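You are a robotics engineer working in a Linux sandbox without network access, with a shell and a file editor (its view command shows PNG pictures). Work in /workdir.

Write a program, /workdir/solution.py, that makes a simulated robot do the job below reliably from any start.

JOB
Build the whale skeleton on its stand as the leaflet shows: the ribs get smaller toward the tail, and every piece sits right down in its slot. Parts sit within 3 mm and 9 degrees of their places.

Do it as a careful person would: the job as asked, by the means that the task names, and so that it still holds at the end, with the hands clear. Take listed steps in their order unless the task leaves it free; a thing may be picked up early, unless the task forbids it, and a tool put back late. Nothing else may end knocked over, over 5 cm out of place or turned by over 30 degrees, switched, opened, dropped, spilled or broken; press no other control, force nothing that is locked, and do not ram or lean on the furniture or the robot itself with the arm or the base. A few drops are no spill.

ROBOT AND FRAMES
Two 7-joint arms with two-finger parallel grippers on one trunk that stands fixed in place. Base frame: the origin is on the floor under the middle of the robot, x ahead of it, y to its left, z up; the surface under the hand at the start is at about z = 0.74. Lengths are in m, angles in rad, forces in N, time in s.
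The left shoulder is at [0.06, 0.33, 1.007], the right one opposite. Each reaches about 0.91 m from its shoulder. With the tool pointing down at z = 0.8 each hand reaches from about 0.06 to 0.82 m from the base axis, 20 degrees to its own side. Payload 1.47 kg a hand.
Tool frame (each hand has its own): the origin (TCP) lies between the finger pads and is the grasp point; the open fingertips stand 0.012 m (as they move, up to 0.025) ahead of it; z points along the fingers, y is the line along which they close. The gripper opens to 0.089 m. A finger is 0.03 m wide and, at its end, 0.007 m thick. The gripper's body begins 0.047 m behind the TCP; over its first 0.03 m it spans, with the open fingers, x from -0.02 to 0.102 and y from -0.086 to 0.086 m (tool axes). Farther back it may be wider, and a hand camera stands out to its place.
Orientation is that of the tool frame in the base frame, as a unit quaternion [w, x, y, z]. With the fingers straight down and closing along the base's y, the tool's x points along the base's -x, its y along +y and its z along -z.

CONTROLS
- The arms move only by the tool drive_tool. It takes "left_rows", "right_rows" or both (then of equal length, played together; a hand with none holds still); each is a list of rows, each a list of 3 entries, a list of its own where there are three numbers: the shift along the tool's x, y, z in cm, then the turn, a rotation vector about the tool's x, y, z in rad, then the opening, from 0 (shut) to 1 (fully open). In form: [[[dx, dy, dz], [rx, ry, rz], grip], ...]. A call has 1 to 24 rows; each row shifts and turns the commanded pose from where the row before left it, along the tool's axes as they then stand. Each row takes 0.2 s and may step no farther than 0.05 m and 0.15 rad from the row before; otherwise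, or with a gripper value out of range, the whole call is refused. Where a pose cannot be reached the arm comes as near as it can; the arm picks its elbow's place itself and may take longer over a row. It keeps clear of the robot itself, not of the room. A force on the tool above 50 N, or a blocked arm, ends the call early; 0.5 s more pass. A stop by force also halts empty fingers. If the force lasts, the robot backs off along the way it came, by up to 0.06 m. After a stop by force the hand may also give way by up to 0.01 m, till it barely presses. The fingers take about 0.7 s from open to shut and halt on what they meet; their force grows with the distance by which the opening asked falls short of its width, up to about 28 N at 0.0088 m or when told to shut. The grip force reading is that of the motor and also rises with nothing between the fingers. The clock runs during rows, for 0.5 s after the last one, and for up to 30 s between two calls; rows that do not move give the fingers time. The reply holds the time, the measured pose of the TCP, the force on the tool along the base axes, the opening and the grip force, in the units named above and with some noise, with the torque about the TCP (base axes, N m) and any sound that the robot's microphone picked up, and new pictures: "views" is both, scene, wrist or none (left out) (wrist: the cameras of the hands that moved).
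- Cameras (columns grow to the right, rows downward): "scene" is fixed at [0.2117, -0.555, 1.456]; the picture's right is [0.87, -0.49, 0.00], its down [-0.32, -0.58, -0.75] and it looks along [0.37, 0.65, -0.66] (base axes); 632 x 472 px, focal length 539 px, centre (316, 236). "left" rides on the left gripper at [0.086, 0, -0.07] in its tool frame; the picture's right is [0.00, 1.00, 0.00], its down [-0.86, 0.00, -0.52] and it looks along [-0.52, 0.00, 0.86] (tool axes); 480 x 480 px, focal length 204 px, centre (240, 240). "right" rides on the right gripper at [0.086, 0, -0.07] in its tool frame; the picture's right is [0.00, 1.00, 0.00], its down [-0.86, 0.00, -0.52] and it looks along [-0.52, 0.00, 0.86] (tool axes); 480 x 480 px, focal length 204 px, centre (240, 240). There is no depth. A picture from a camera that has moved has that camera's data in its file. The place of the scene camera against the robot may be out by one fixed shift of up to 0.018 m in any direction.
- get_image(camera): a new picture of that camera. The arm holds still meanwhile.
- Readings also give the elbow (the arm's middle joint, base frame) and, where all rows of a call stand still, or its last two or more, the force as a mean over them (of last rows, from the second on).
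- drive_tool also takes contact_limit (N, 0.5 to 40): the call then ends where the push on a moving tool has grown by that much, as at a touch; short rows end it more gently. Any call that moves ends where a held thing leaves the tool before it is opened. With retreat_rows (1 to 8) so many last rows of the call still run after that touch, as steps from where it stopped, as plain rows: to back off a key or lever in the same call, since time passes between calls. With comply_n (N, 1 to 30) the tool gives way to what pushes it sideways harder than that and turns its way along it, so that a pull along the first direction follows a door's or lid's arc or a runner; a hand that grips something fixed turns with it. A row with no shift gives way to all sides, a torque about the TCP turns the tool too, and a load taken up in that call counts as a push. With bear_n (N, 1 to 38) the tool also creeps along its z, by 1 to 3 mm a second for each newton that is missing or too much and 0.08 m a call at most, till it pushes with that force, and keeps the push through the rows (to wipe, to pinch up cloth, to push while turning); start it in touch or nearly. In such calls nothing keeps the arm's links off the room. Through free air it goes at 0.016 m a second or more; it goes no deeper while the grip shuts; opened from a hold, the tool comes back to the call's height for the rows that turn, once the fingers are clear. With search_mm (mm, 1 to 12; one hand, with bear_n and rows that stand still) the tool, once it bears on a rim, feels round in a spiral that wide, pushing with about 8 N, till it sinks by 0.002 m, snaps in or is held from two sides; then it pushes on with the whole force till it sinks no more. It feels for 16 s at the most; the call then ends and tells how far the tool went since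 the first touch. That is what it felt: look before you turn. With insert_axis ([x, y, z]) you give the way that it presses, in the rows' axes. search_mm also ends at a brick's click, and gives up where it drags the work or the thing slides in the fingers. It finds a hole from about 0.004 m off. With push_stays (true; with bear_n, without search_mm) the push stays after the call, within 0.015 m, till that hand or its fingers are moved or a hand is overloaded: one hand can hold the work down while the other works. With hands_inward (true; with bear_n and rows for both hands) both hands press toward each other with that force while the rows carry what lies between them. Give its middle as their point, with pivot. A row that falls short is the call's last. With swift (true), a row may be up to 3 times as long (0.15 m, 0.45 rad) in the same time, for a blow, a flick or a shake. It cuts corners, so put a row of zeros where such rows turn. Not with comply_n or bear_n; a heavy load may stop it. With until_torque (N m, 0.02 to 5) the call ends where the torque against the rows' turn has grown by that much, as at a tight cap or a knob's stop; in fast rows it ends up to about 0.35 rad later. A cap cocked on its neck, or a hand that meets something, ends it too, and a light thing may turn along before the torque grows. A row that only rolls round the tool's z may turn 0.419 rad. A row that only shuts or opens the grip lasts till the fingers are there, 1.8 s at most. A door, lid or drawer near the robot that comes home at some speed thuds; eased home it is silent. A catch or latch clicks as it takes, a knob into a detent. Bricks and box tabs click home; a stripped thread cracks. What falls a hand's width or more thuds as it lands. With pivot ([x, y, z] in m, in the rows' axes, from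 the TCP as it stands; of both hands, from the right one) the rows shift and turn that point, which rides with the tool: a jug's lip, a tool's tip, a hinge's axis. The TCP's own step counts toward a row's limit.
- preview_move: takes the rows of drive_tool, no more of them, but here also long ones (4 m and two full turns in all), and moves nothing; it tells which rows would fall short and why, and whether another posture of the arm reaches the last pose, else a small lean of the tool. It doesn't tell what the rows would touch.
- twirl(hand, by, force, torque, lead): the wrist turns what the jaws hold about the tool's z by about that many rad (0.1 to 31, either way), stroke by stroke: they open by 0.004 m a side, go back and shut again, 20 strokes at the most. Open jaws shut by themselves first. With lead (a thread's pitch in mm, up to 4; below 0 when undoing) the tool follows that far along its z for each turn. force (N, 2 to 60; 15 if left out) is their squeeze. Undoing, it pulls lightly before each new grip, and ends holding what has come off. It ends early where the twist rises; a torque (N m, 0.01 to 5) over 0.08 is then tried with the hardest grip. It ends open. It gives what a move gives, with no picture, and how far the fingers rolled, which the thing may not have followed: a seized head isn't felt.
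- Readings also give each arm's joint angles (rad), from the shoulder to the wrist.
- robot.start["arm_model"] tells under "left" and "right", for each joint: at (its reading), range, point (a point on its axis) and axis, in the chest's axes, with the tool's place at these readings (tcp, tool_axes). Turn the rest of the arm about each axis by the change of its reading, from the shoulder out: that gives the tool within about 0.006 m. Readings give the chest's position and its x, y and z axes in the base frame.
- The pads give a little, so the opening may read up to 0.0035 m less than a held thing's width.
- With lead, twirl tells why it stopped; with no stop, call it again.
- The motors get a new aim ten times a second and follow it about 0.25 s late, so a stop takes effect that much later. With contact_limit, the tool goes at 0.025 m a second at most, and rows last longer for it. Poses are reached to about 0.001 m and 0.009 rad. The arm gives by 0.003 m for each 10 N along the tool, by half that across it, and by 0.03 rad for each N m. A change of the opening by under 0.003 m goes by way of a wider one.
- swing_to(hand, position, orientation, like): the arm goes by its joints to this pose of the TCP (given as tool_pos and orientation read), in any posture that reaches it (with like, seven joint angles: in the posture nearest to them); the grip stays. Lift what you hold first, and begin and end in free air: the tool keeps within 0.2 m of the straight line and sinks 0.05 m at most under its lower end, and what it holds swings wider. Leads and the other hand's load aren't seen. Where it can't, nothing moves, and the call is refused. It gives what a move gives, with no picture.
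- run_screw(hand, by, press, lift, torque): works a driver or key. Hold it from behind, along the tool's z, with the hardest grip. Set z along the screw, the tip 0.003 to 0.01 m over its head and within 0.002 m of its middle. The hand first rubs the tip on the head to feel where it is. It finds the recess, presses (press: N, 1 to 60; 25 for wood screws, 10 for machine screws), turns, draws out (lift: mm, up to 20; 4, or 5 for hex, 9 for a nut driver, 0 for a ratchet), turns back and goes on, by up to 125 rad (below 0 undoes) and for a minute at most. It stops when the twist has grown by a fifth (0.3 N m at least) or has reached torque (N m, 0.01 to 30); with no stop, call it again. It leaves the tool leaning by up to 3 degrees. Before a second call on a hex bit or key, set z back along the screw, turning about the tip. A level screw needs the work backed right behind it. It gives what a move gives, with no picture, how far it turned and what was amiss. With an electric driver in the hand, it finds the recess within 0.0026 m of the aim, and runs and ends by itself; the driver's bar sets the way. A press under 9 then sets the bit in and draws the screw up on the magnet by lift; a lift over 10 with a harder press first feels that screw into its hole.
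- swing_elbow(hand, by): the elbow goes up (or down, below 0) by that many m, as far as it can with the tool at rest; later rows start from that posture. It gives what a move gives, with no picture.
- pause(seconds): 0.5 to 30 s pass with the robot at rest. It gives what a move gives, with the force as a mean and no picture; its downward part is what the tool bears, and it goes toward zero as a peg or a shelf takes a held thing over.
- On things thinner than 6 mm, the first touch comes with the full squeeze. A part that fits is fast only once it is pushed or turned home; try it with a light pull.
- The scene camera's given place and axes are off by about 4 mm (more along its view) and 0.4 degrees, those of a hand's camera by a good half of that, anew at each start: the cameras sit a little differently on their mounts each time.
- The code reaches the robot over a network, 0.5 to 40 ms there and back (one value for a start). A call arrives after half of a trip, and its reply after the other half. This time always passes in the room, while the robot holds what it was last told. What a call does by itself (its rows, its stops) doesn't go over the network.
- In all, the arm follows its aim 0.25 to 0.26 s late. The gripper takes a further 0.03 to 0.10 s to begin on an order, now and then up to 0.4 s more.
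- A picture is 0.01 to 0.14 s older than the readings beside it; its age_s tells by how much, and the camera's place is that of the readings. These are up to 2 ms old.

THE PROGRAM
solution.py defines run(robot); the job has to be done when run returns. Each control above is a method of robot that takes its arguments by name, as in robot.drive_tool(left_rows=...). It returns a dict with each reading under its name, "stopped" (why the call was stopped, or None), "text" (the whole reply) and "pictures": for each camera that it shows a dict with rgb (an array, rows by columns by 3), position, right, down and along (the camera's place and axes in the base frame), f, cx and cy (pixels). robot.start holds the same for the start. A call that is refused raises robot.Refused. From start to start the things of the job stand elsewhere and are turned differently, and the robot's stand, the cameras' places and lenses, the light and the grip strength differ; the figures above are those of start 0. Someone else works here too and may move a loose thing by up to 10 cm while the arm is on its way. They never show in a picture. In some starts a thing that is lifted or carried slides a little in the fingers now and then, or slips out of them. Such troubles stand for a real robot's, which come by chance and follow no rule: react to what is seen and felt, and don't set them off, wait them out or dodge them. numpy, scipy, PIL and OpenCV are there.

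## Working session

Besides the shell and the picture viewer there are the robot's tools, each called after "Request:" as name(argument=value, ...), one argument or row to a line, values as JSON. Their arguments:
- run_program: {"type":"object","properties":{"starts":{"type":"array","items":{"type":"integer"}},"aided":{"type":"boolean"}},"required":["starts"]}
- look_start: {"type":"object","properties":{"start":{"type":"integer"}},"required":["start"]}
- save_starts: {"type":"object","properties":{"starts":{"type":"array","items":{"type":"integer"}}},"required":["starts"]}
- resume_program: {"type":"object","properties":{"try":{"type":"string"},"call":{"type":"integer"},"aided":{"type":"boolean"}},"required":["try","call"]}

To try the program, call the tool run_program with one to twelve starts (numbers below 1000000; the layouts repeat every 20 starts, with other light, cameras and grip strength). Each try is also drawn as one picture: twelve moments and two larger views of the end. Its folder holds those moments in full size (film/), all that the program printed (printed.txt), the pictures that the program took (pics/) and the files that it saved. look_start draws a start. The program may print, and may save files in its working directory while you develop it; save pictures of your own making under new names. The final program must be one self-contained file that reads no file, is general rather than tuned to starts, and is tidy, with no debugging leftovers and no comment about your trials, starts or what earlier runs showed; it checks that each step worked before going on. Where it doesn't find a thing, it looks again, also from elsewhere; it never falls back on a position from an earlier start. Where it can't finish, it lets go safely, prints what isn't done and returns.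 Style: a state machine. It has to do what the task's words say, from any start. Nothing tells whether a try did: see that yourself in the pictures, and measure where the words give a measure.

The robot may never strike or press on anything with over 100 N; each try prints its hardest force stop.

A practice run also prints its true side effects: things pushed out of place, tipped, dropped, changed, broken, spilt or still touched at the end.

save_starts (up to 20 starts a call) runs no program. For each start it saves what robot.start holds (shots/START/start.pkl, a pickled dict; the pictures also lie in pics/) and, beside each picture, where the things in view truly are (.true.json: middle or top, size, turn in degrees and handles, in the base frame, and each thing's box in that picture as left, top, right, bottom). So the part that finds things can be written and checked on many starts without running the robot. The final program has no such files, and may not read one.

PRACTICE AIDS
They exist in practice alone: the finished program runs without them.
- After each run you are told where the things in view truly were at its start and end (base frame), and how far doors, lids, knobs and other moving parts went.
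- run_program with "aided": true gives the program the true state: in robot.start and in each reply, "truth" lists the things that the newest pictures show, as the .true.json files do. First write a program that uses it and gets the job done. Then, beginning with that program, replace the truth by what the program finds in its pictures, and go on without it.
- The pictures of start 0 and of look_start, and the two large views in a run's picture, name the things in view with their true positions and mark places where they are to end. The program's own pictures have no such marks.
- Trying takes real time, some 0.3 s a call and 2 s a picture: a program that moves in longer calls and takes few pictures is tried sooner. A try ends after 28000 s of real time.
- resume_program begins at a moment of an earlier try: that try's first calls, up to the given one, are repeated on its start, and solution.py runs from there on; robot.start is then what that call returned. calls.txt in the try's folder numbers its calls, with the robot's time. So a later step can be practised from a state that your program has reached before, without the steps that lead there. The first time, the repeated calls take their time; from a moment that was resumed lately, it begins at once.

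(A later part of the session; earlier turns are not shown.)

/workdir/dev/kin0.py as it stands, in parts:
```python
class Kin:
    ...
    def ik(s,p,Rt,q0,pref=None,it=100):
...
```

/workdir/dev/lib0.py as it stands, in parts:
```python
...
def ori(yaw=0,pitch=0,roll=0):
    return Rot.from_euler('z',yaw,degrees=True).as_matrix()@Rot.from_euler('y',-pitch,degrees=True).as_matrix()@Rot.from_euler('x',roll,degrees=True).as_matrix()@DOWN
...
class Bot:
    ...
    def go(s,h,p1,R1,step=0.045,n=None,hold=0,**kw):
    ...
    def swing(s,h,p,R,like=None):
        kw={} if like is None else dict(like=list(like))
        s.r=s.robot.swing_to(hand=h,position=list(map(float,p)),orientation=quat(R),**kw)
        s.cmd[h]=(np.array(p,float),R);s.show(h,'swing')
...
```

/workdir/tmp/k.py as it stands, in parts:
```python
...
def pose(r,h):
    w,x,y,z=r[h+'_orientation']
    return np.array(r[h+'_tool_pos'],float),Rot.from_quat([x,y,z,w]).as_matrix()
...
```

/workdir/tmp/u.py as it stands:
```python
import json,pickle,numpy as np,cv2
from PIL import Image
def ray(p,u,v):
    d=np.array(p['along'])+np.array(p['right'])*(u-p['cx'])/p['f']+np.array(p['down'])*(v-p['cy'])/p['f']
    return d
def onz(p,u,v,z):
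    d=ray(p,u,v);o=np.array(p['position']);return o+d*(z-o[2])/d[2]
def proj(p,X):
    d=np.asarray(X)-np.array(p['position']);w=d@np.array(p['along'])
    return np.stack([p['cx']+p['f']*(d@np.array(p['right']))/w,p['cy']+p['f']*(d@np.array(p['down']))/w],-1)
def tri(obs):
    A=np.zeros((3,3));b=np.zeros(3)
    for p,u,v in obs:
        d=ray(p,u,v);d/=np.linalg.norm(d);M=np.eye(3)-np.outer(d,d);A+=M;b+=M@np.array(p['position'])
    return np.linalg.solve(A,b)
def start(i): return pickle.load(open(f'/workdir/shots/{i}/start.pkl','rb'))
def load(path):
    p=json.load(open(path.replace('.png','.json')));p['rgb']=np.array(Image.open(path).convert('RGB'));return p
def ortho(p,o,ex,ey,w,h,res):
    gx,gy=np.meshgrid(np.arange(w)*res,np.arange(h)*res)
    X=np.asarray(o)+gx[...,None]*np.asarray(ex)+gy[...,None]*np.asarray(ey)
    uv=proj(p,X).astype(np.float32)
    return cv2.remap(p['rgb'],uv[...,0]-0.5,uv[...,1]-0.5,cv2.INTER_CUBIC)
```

View /workdir/tmp/a.png

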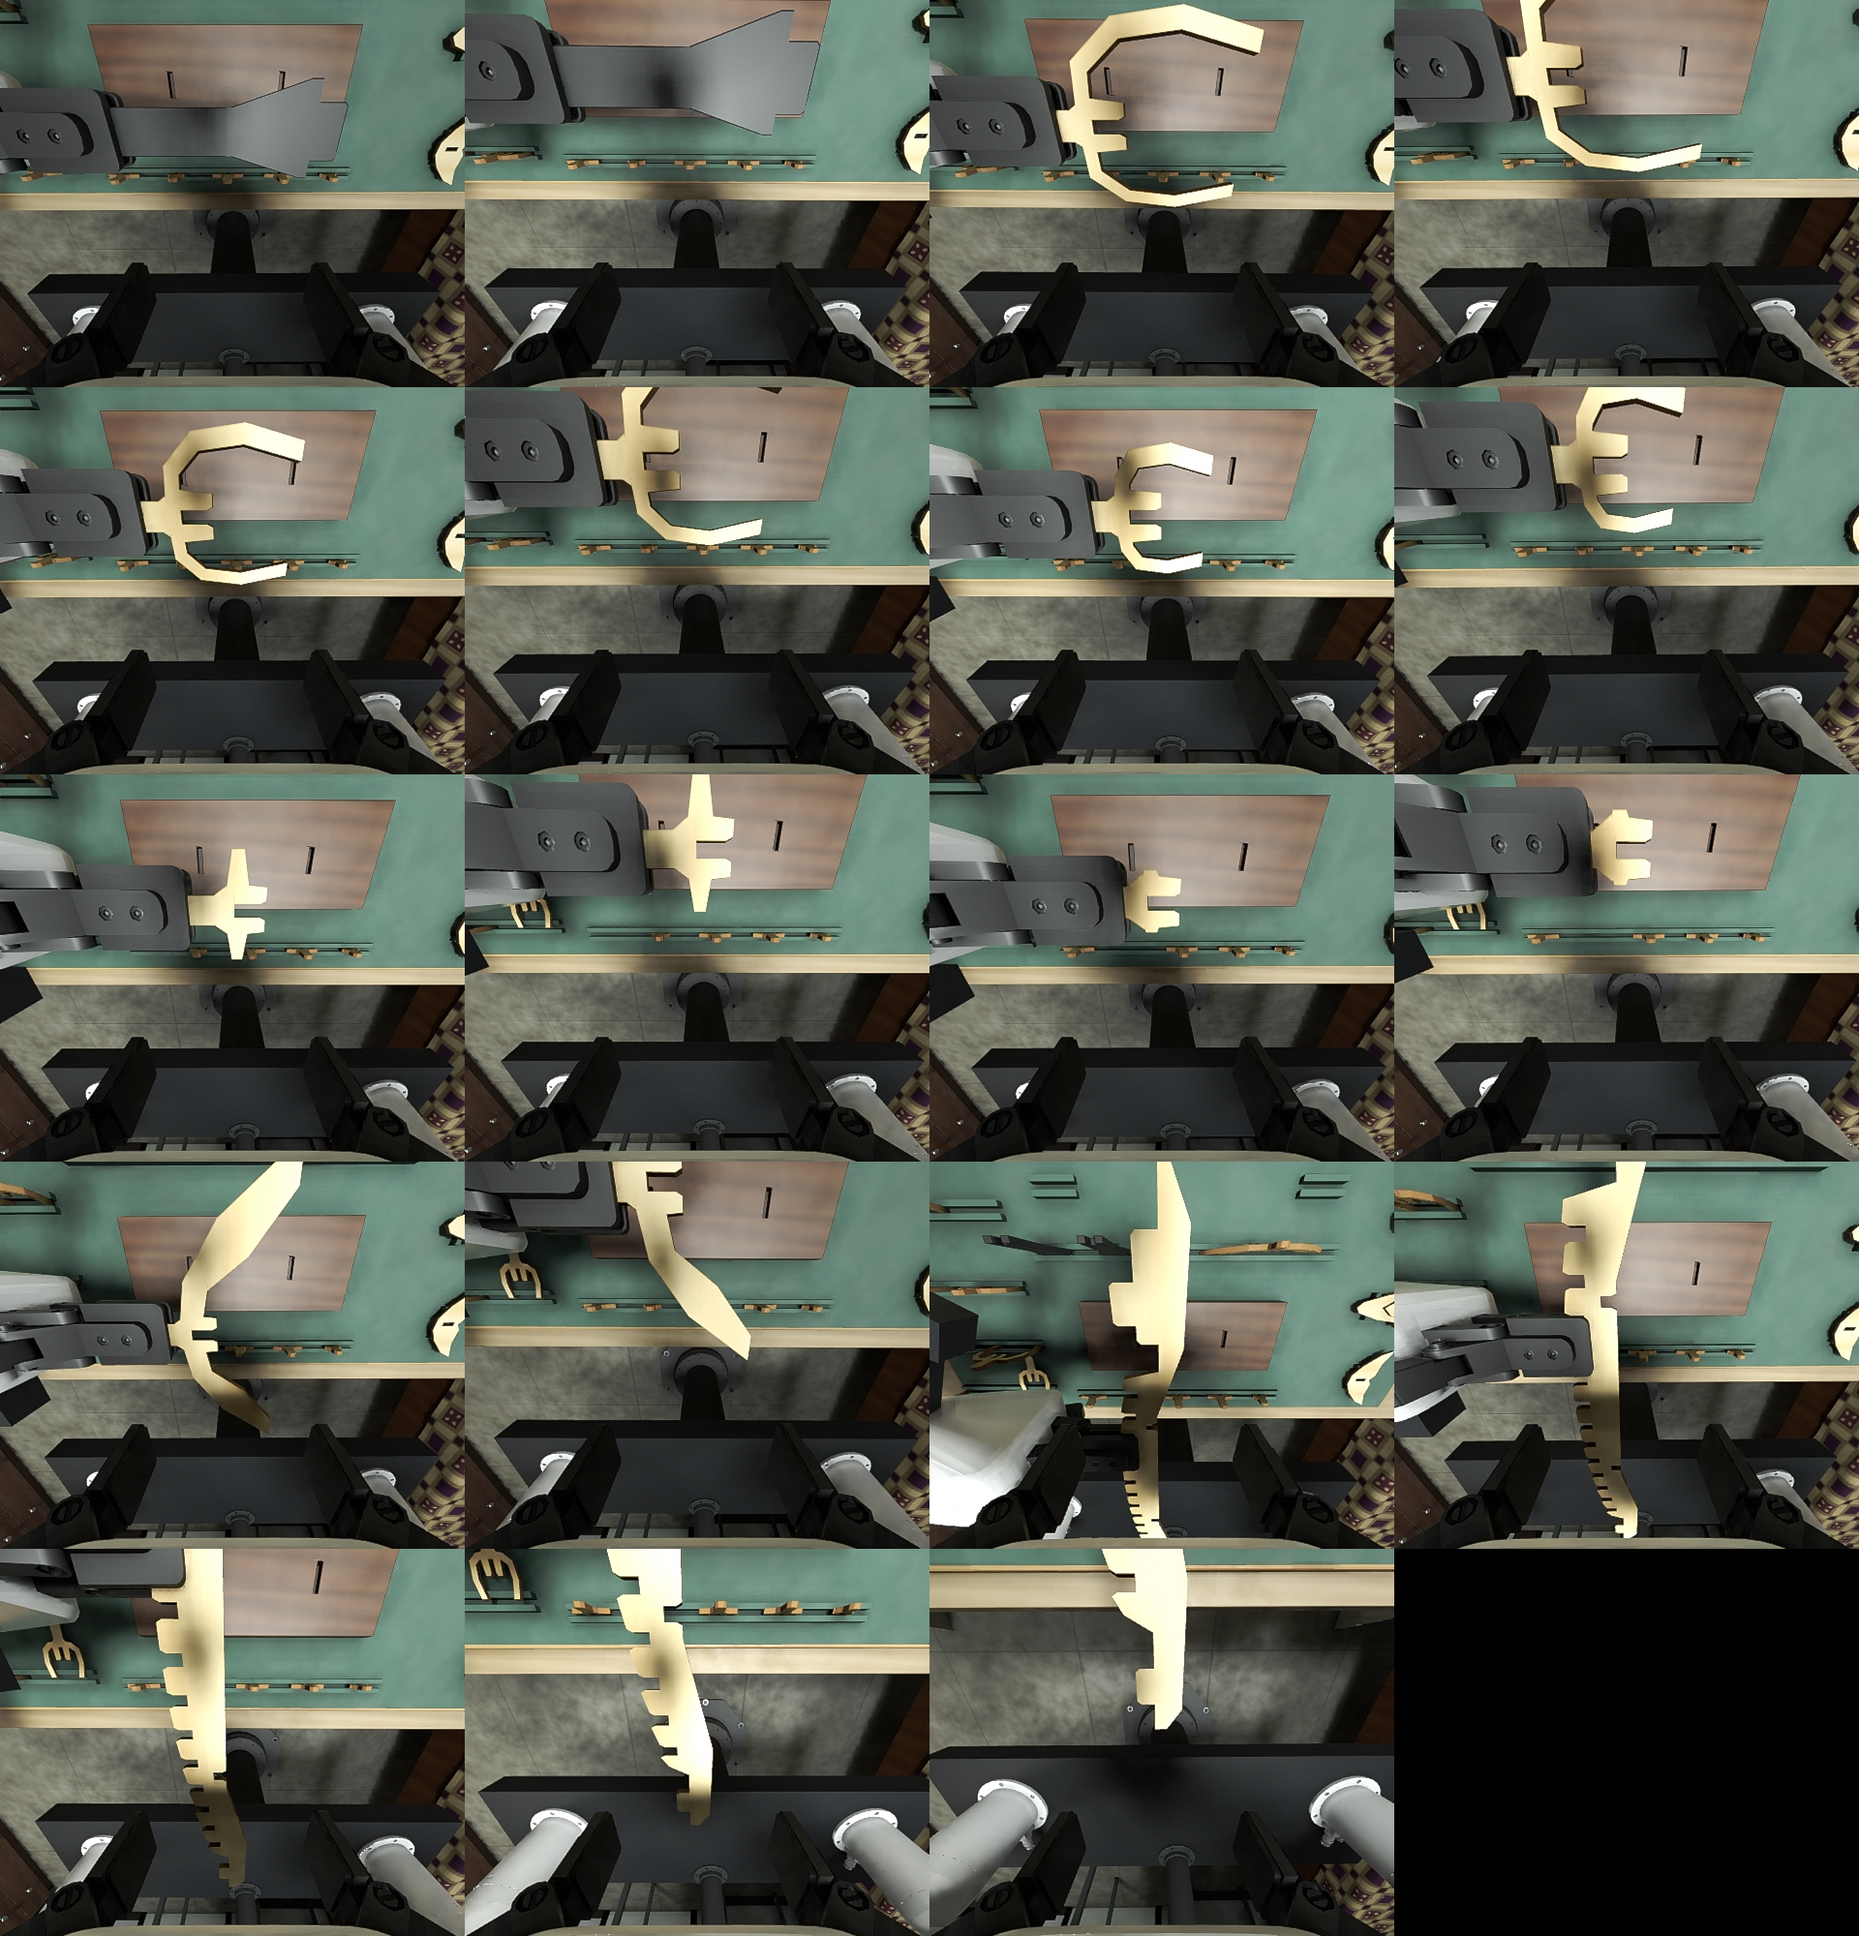

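```bash
cd /workdir/tmp; cat >> u.py <<'E'
def grid(im,x0,y0,res,sx=1,sy=1,step=5):
    im=im.copy();h,w=im.shape[:2];ov=im.copy()
    for ax,(o,n,s) in enumerate(((x0,w,sx),(y0,h,sy))):
        lo,hi=sorted((o,o+s*n*res))
        for v in range(int(np.ceil(lo/step))*step,int(hi)+1,step):
            k=int(round((v-o)/s/res));col=(255,0,0) if v%10==0 else (0,120,255)
            if ax==0: cv2.line(ov,(k,0),(k,h),col,1)
            else: cv2.line(ov,(0,k),(w,k),col,1)
            if v%10==0: cv2.putText(im,str(v),(k+2,12) if ax==0 else (2,k-2),0,0.45,(255,255,0) ,1);cv2.putText(ov,str(v),(k+2,12) if ax==0 else (2,k-2),0,0.45,(255,0,255),1)
    return cv2.addWeighted(im,0.6,ov,0.4,0)
E
python3 - <<'E'
from u import *
from k import pose
import glob
def rect(f,x0,x1,z0,z1,res):
    d=pickle.load(open(f,'rb'));p=d['r']['pictures']['right'];t,R=pose(d['last'],'left')
    o=t+R@np.array([x0,2.5,z0])/1000
    return grid(ortho(p,o,R[:,0],R[:,2],int((x1-x0)/res),int((z1-z0)/res),res/1000),x0,z0,res)
F=lambda n:sorted(glob.glob(f'../runs/005_start4/{n}_show*.pkl'))
a=np.hstack([rect(F('leg')[1],-28,28,15,135,0.1),rect(F('large')[0],-45,45,15,135,0.1)])
Image.fromarray(a).save('a.png')
a=np.vstack([np.hstack([rect(F('medium')[0],-40,40,15,95,0.1),rect(F('small')[0],-40,40,15,95,0.1)]),np.hstack([rect(F('wide')[1],-30,30,18,63,0.075),rect(F('narrow')[1],-30,30,18,63,0.075)])])
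Image.fromarray(a).save('b.png')
E
```

```text
(no output)
```

View /workdir/tmp/a.png

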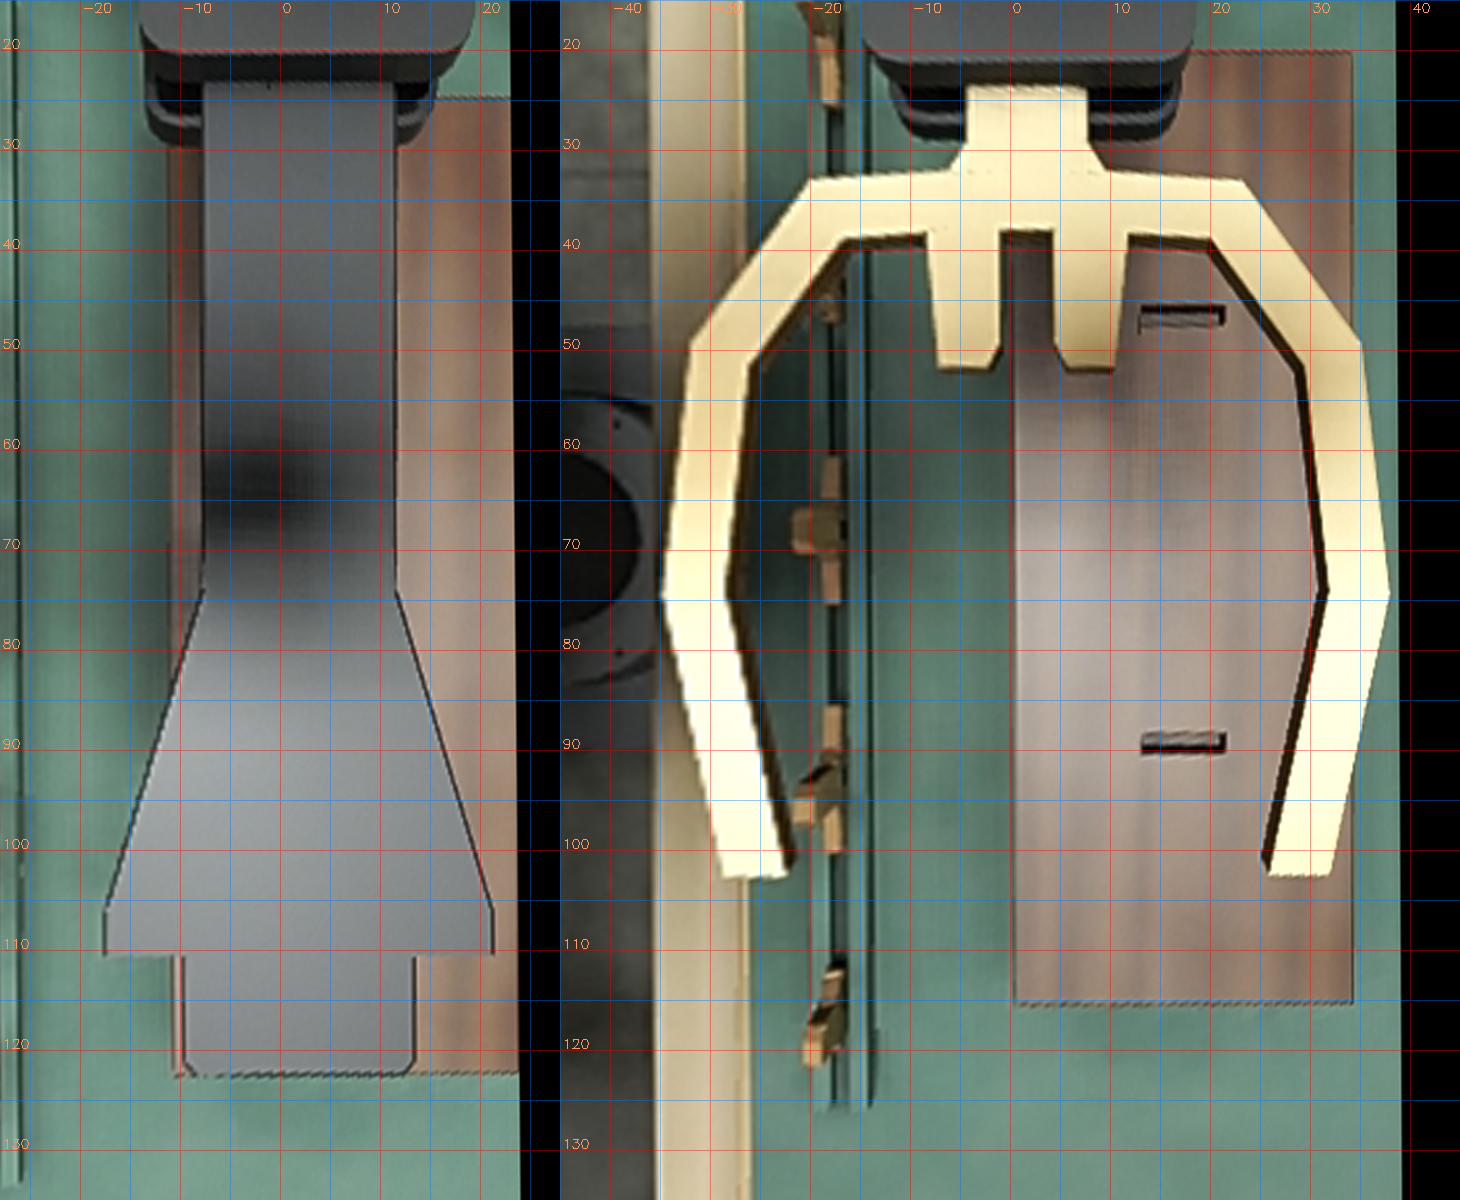

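View /workdir/tmp/b.png

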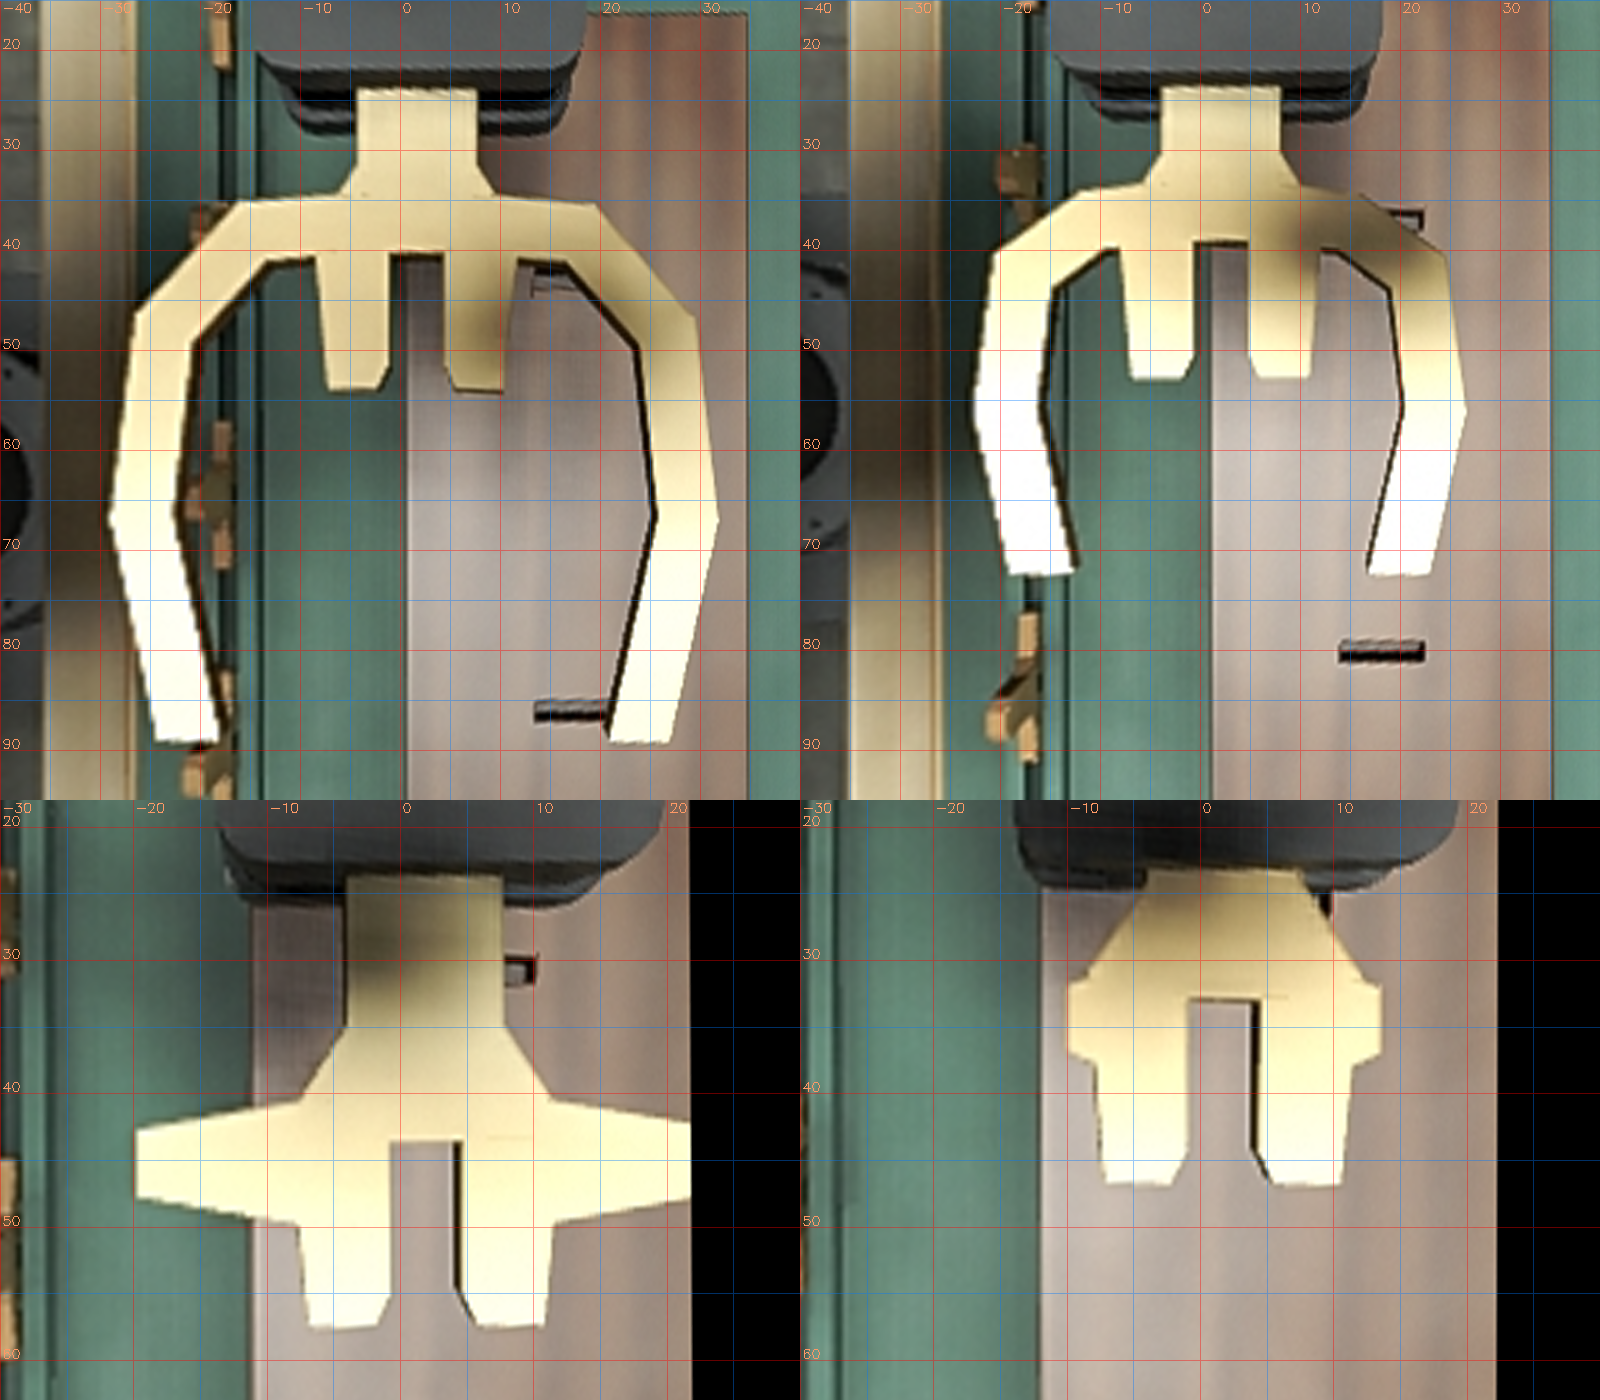

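```bash
cd /workdir/tmp; python3 - <<'E'
from u import *
from k import pose
import glob
def rect(f,x0,x1,z0,z1,res):
    d=pickle.load(open(f,'rb'));p=d['r']['pictures']['right'];t,R=pose(d['last'],'left')
    o=t+R@np.array([x0,4.9,z0])/1000
    return grid(ortho(p,o,R[:,0],R[:,2],int(round((x1-x0)/res)),int(round((z1-z0)/res)),res/1000),x0,z0,res)
F=lambda n:sorted(glob.glob(f'../runs/005_start4/{n}_show*.pkl'))
S=F('spine')
a=np.vstack([rect(S[0],45,165,5,60,0.08),rect(S[1],-25,95,5,50,0.08),rect(S[2],-115,5,5,50,0.08)])
Image.fromarray(a).save('a.png')
a=np.vstack([rect(S[3],-205,-85,5,55,0.08),rect(S[4],-245,-125,10,55,0.08)])
Image.fromarray(a).save('b.png')
a=np.vstack([rect(F('flipper')[0],-80,80,15,95,0.1),rect(F('flipper')[1],-80,80,15,95,0.1)])
Image.fromarray(a).save('c.png')
E
```

```text
(no output)
```

View /workdir/tmp/a.png

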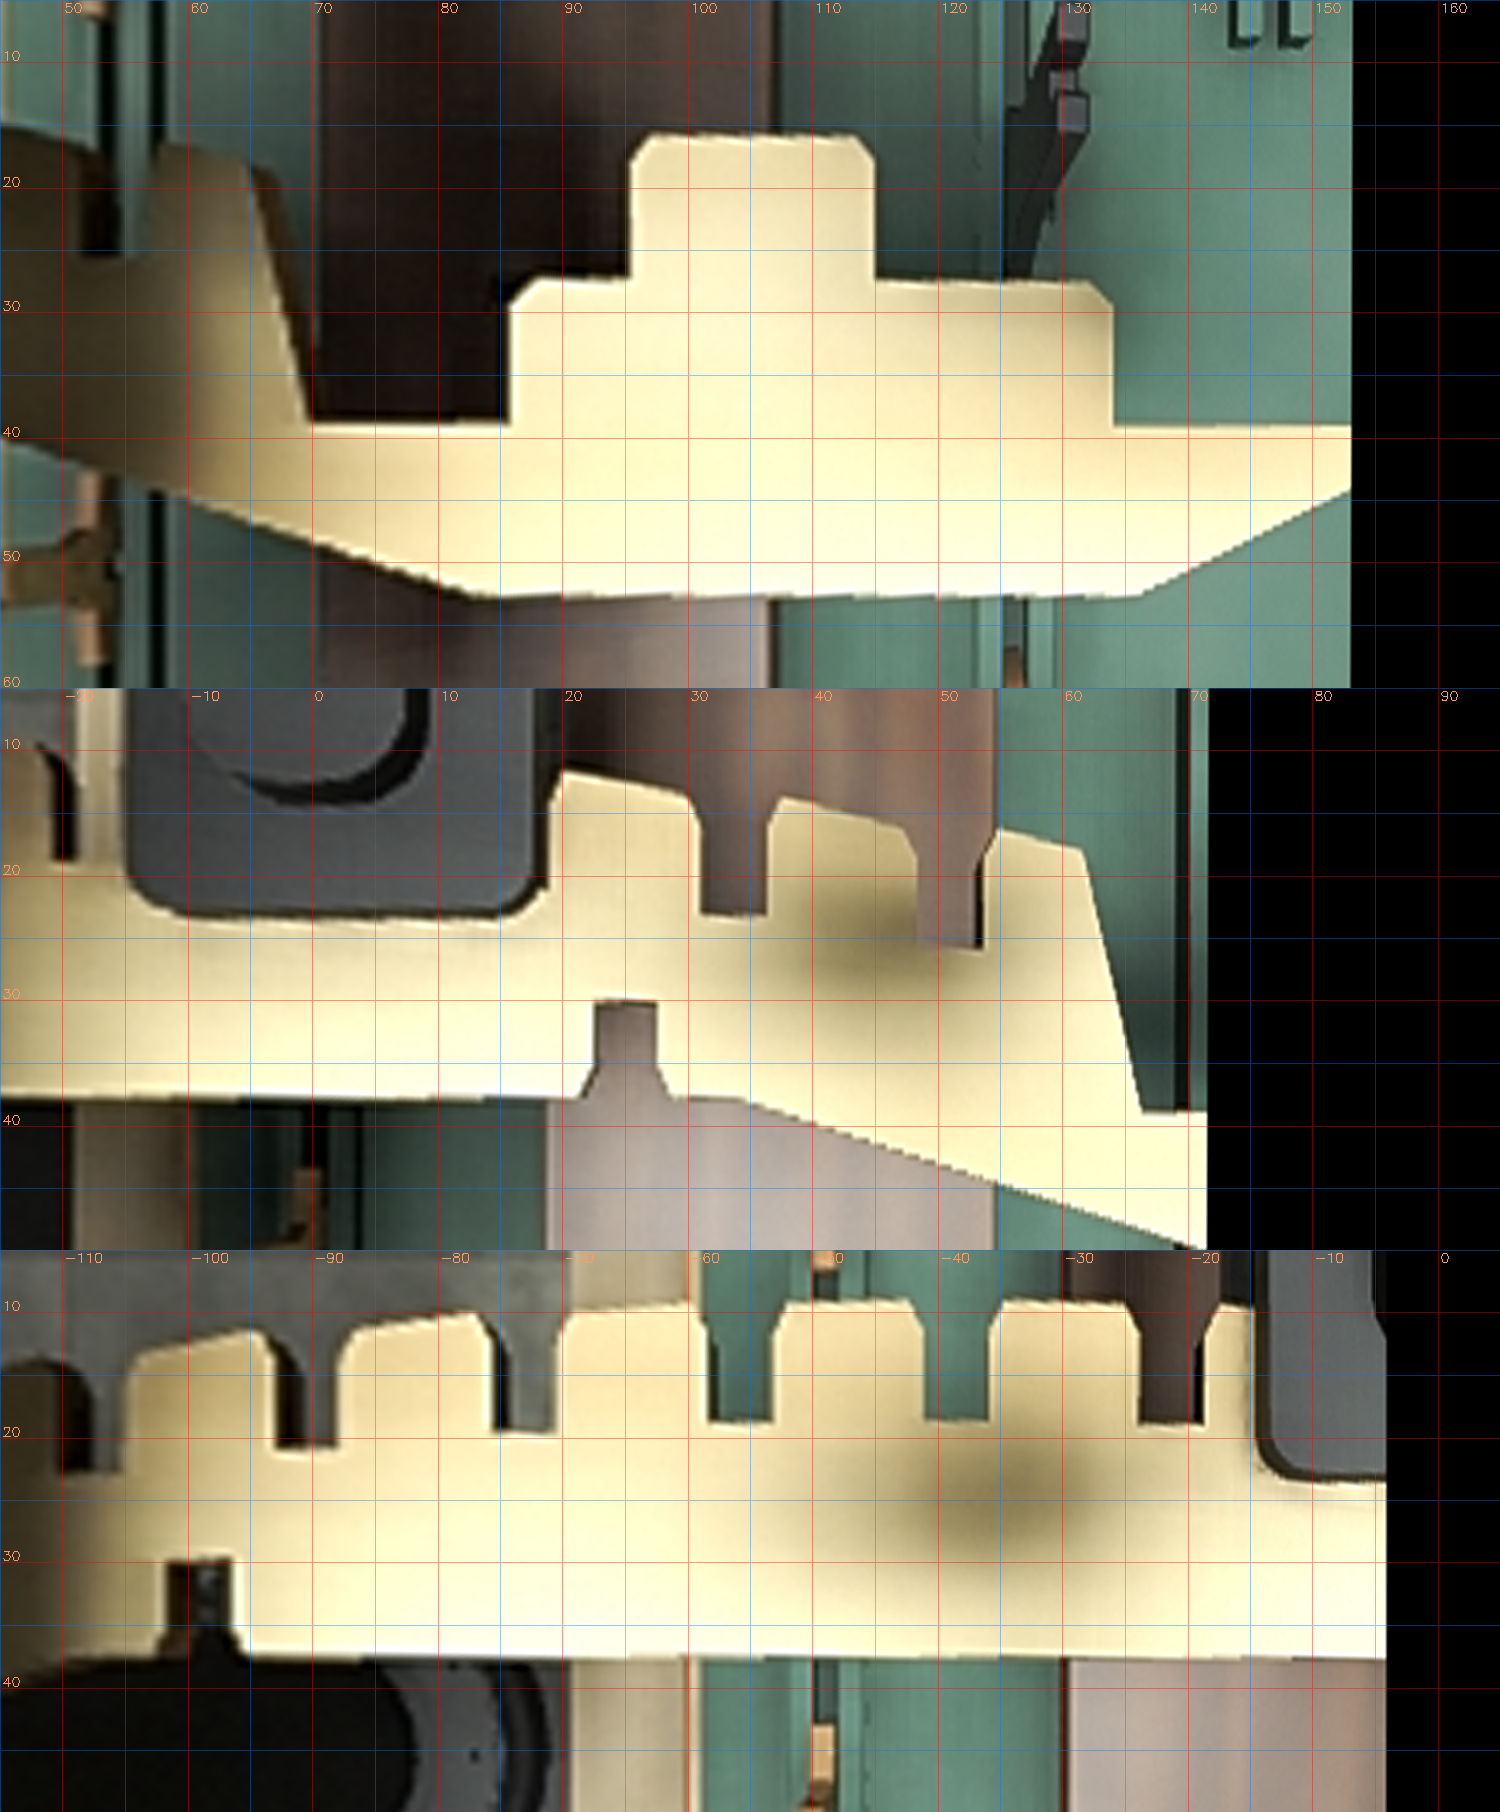

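View /workdir/tmp/b.png

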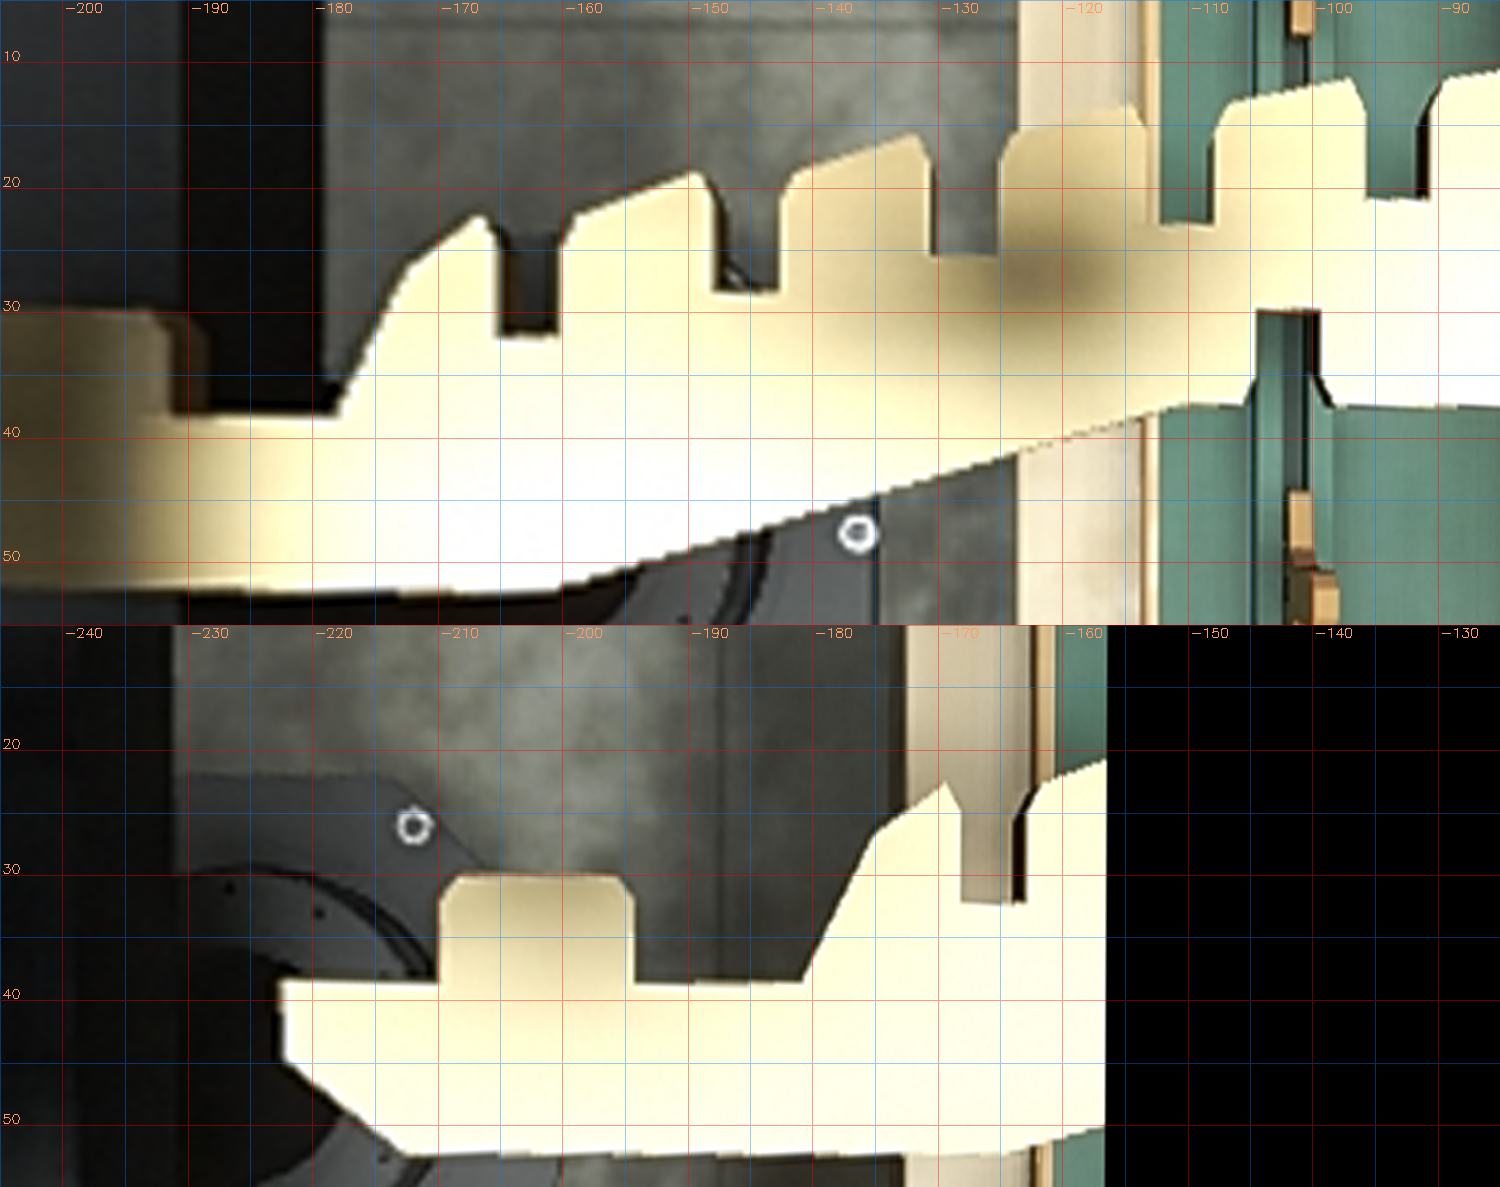

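View /workdir/tmp/c.png

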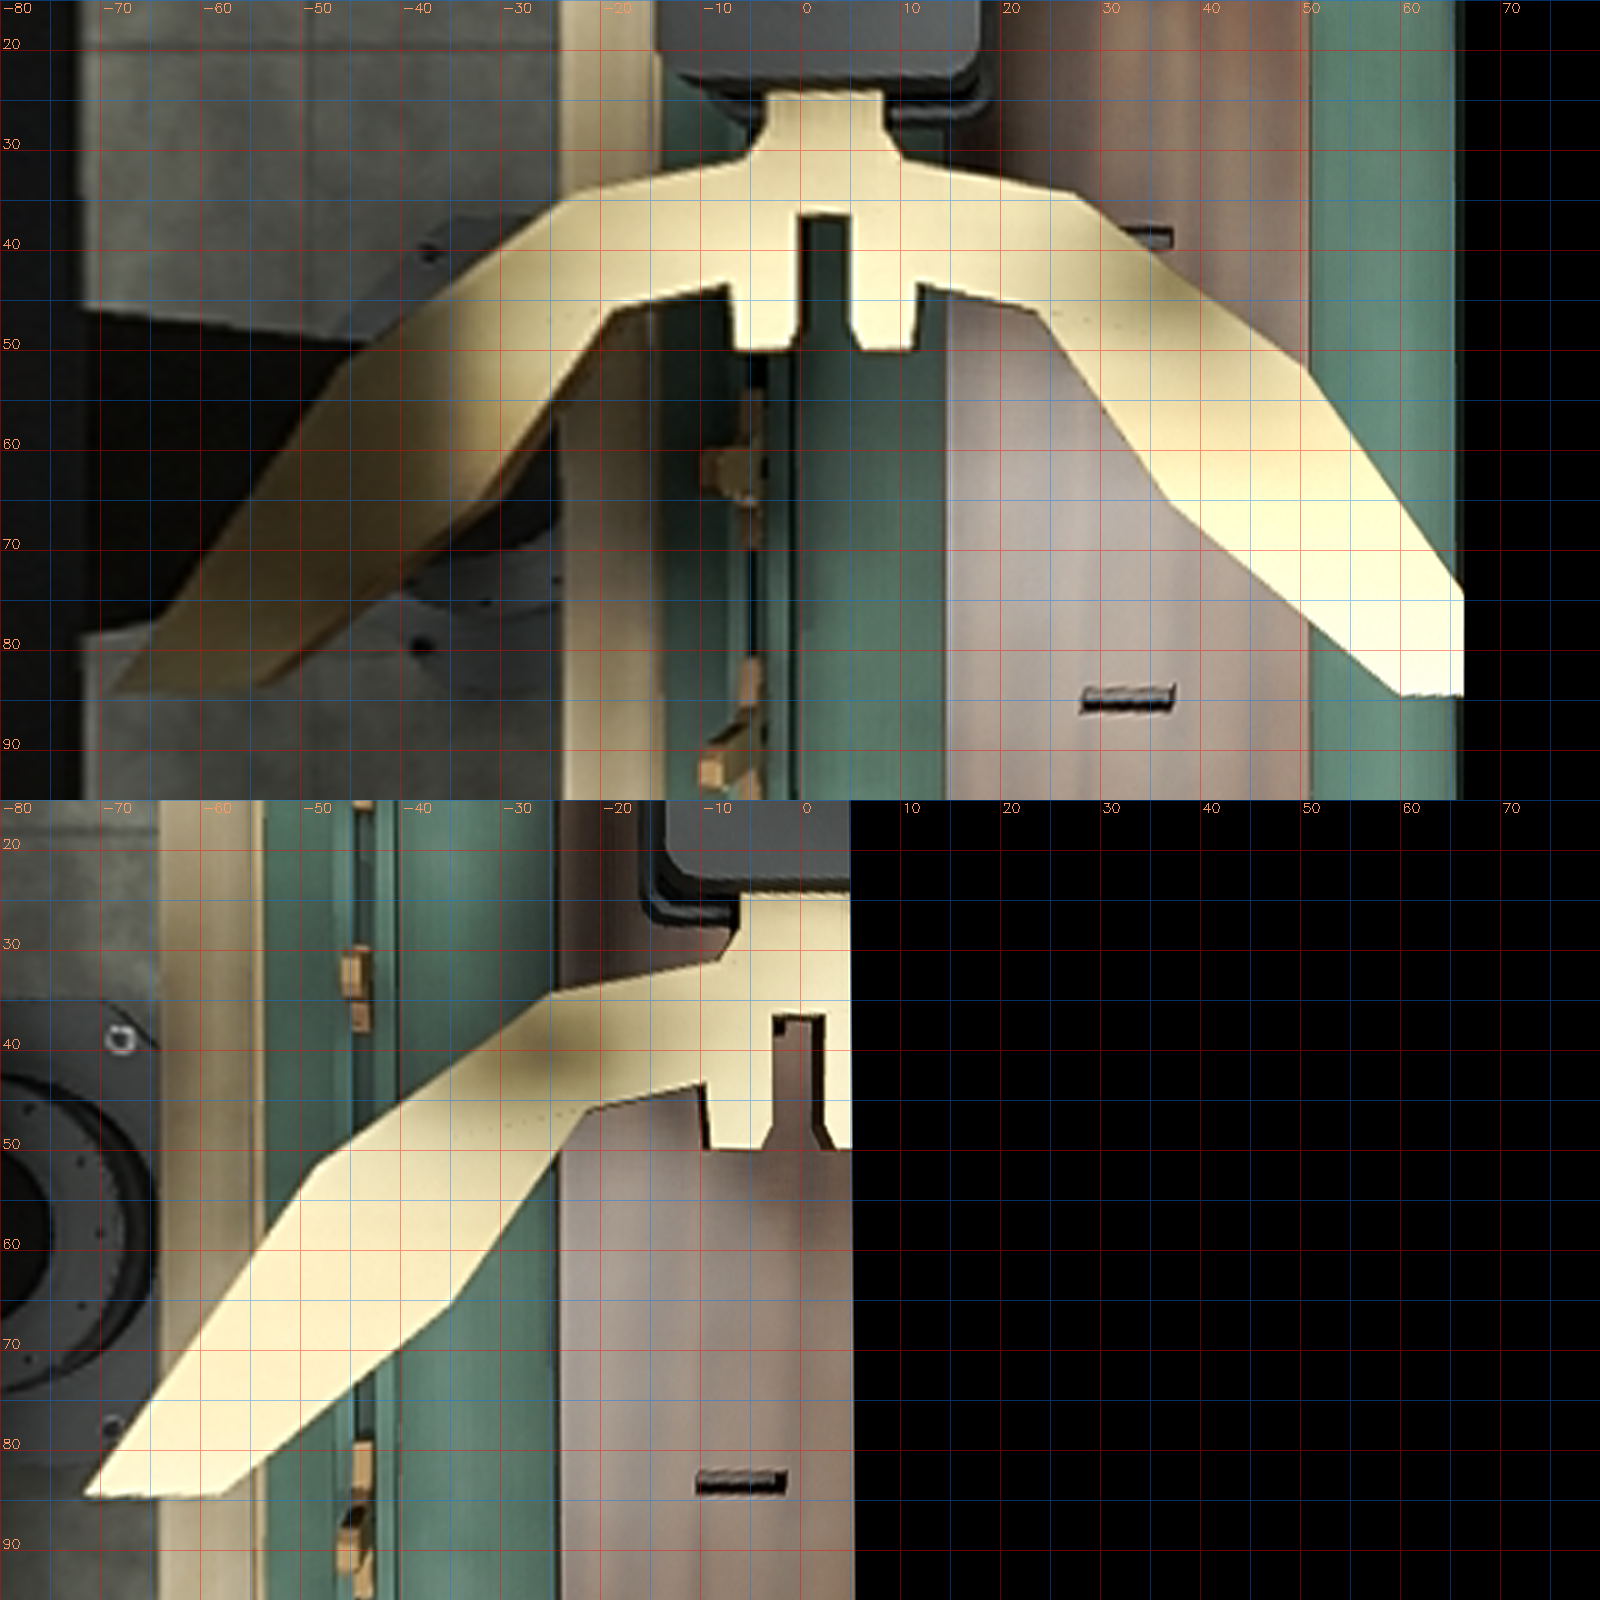

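```bash
cd /workdir; cat dev/lib0.py dev/kin0.py - > solution.py <<'E'
def run(robot):
    b=Bot(robot)
    K={h:Kin(robot.start,h) for h in ('left','right')}
    def nat(h,p,R):
        sy=0.33 if h=='left' else -0.33
        a=np.arctan2(p[1]-sy,p[0]-0.06)*(-1 if h=='left' else 1)
        best=None
        for q7 in (-1.5,0,1.5):
            q0=np.array([a,0,0,1.8,0,1.3,q7]);q,e=K[h].ik(np.array(p),R,q0,q0)
            if best is None or e<best[1]-1e-4: best=(q,e)
        b.swing(h,p,R,like=best[0])
    log=[]
    def rec(tag): log.append((tag,b.cmd['left'],b.r))
    nat('right',[0.45,-0.3,1.05],ori(180))
    P=np.array([0.55,0.1,0.93]);R=ori(180)
    nat('left',P,R);rec('swing')
    for ax in range(3):
        for sg in (1,-1):
            for i in range(15):
                b.go('left',b.cmd['left'][0]+np.eye(3)[ax]*0.0002*sg,R);rec(f'tiny{ax}')
    for step in (0.04,0.01,0.004,0.002):
        for i in range(6):
            b.go('left',P+[0,0,-0.02],R,step=step);rec(f'down{step}')
            b.go('left',P,R,step=step);rec(f'up{step}')
    for i in range(4):
        b.go('left',P+[0,0,-0.02],R,step=0.004,contact_limit=5);rec(f'downCL')
        b.go('left',P,R,step=0.004,contact_limit=5);rec(f'upCL')
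    for i in range(4):
        b.go('left',P+[0,0,-0.02],R,step=0.004,comply_n=1);rec(f'downCO')
        b.go('left',P,R,step=0.004,comply_n=1);rec(f'upCO')
    for i in range(5):
        b.swing('left',P+[0,0,-0.02],R);rec('swdown')
        b.swing('left',P,R);rec('swup')
    for i in range(8):
        b.swing('left',P+[0.0003*i,0,0],R);rec('swtiny')
    for i in range(12):
        b.go('left',P+[0,0,-0.002*i],R);rec('stepdown')
    pickle.dump(log,open('log.pkl','wb'))
E
```

```text
(no output)
```

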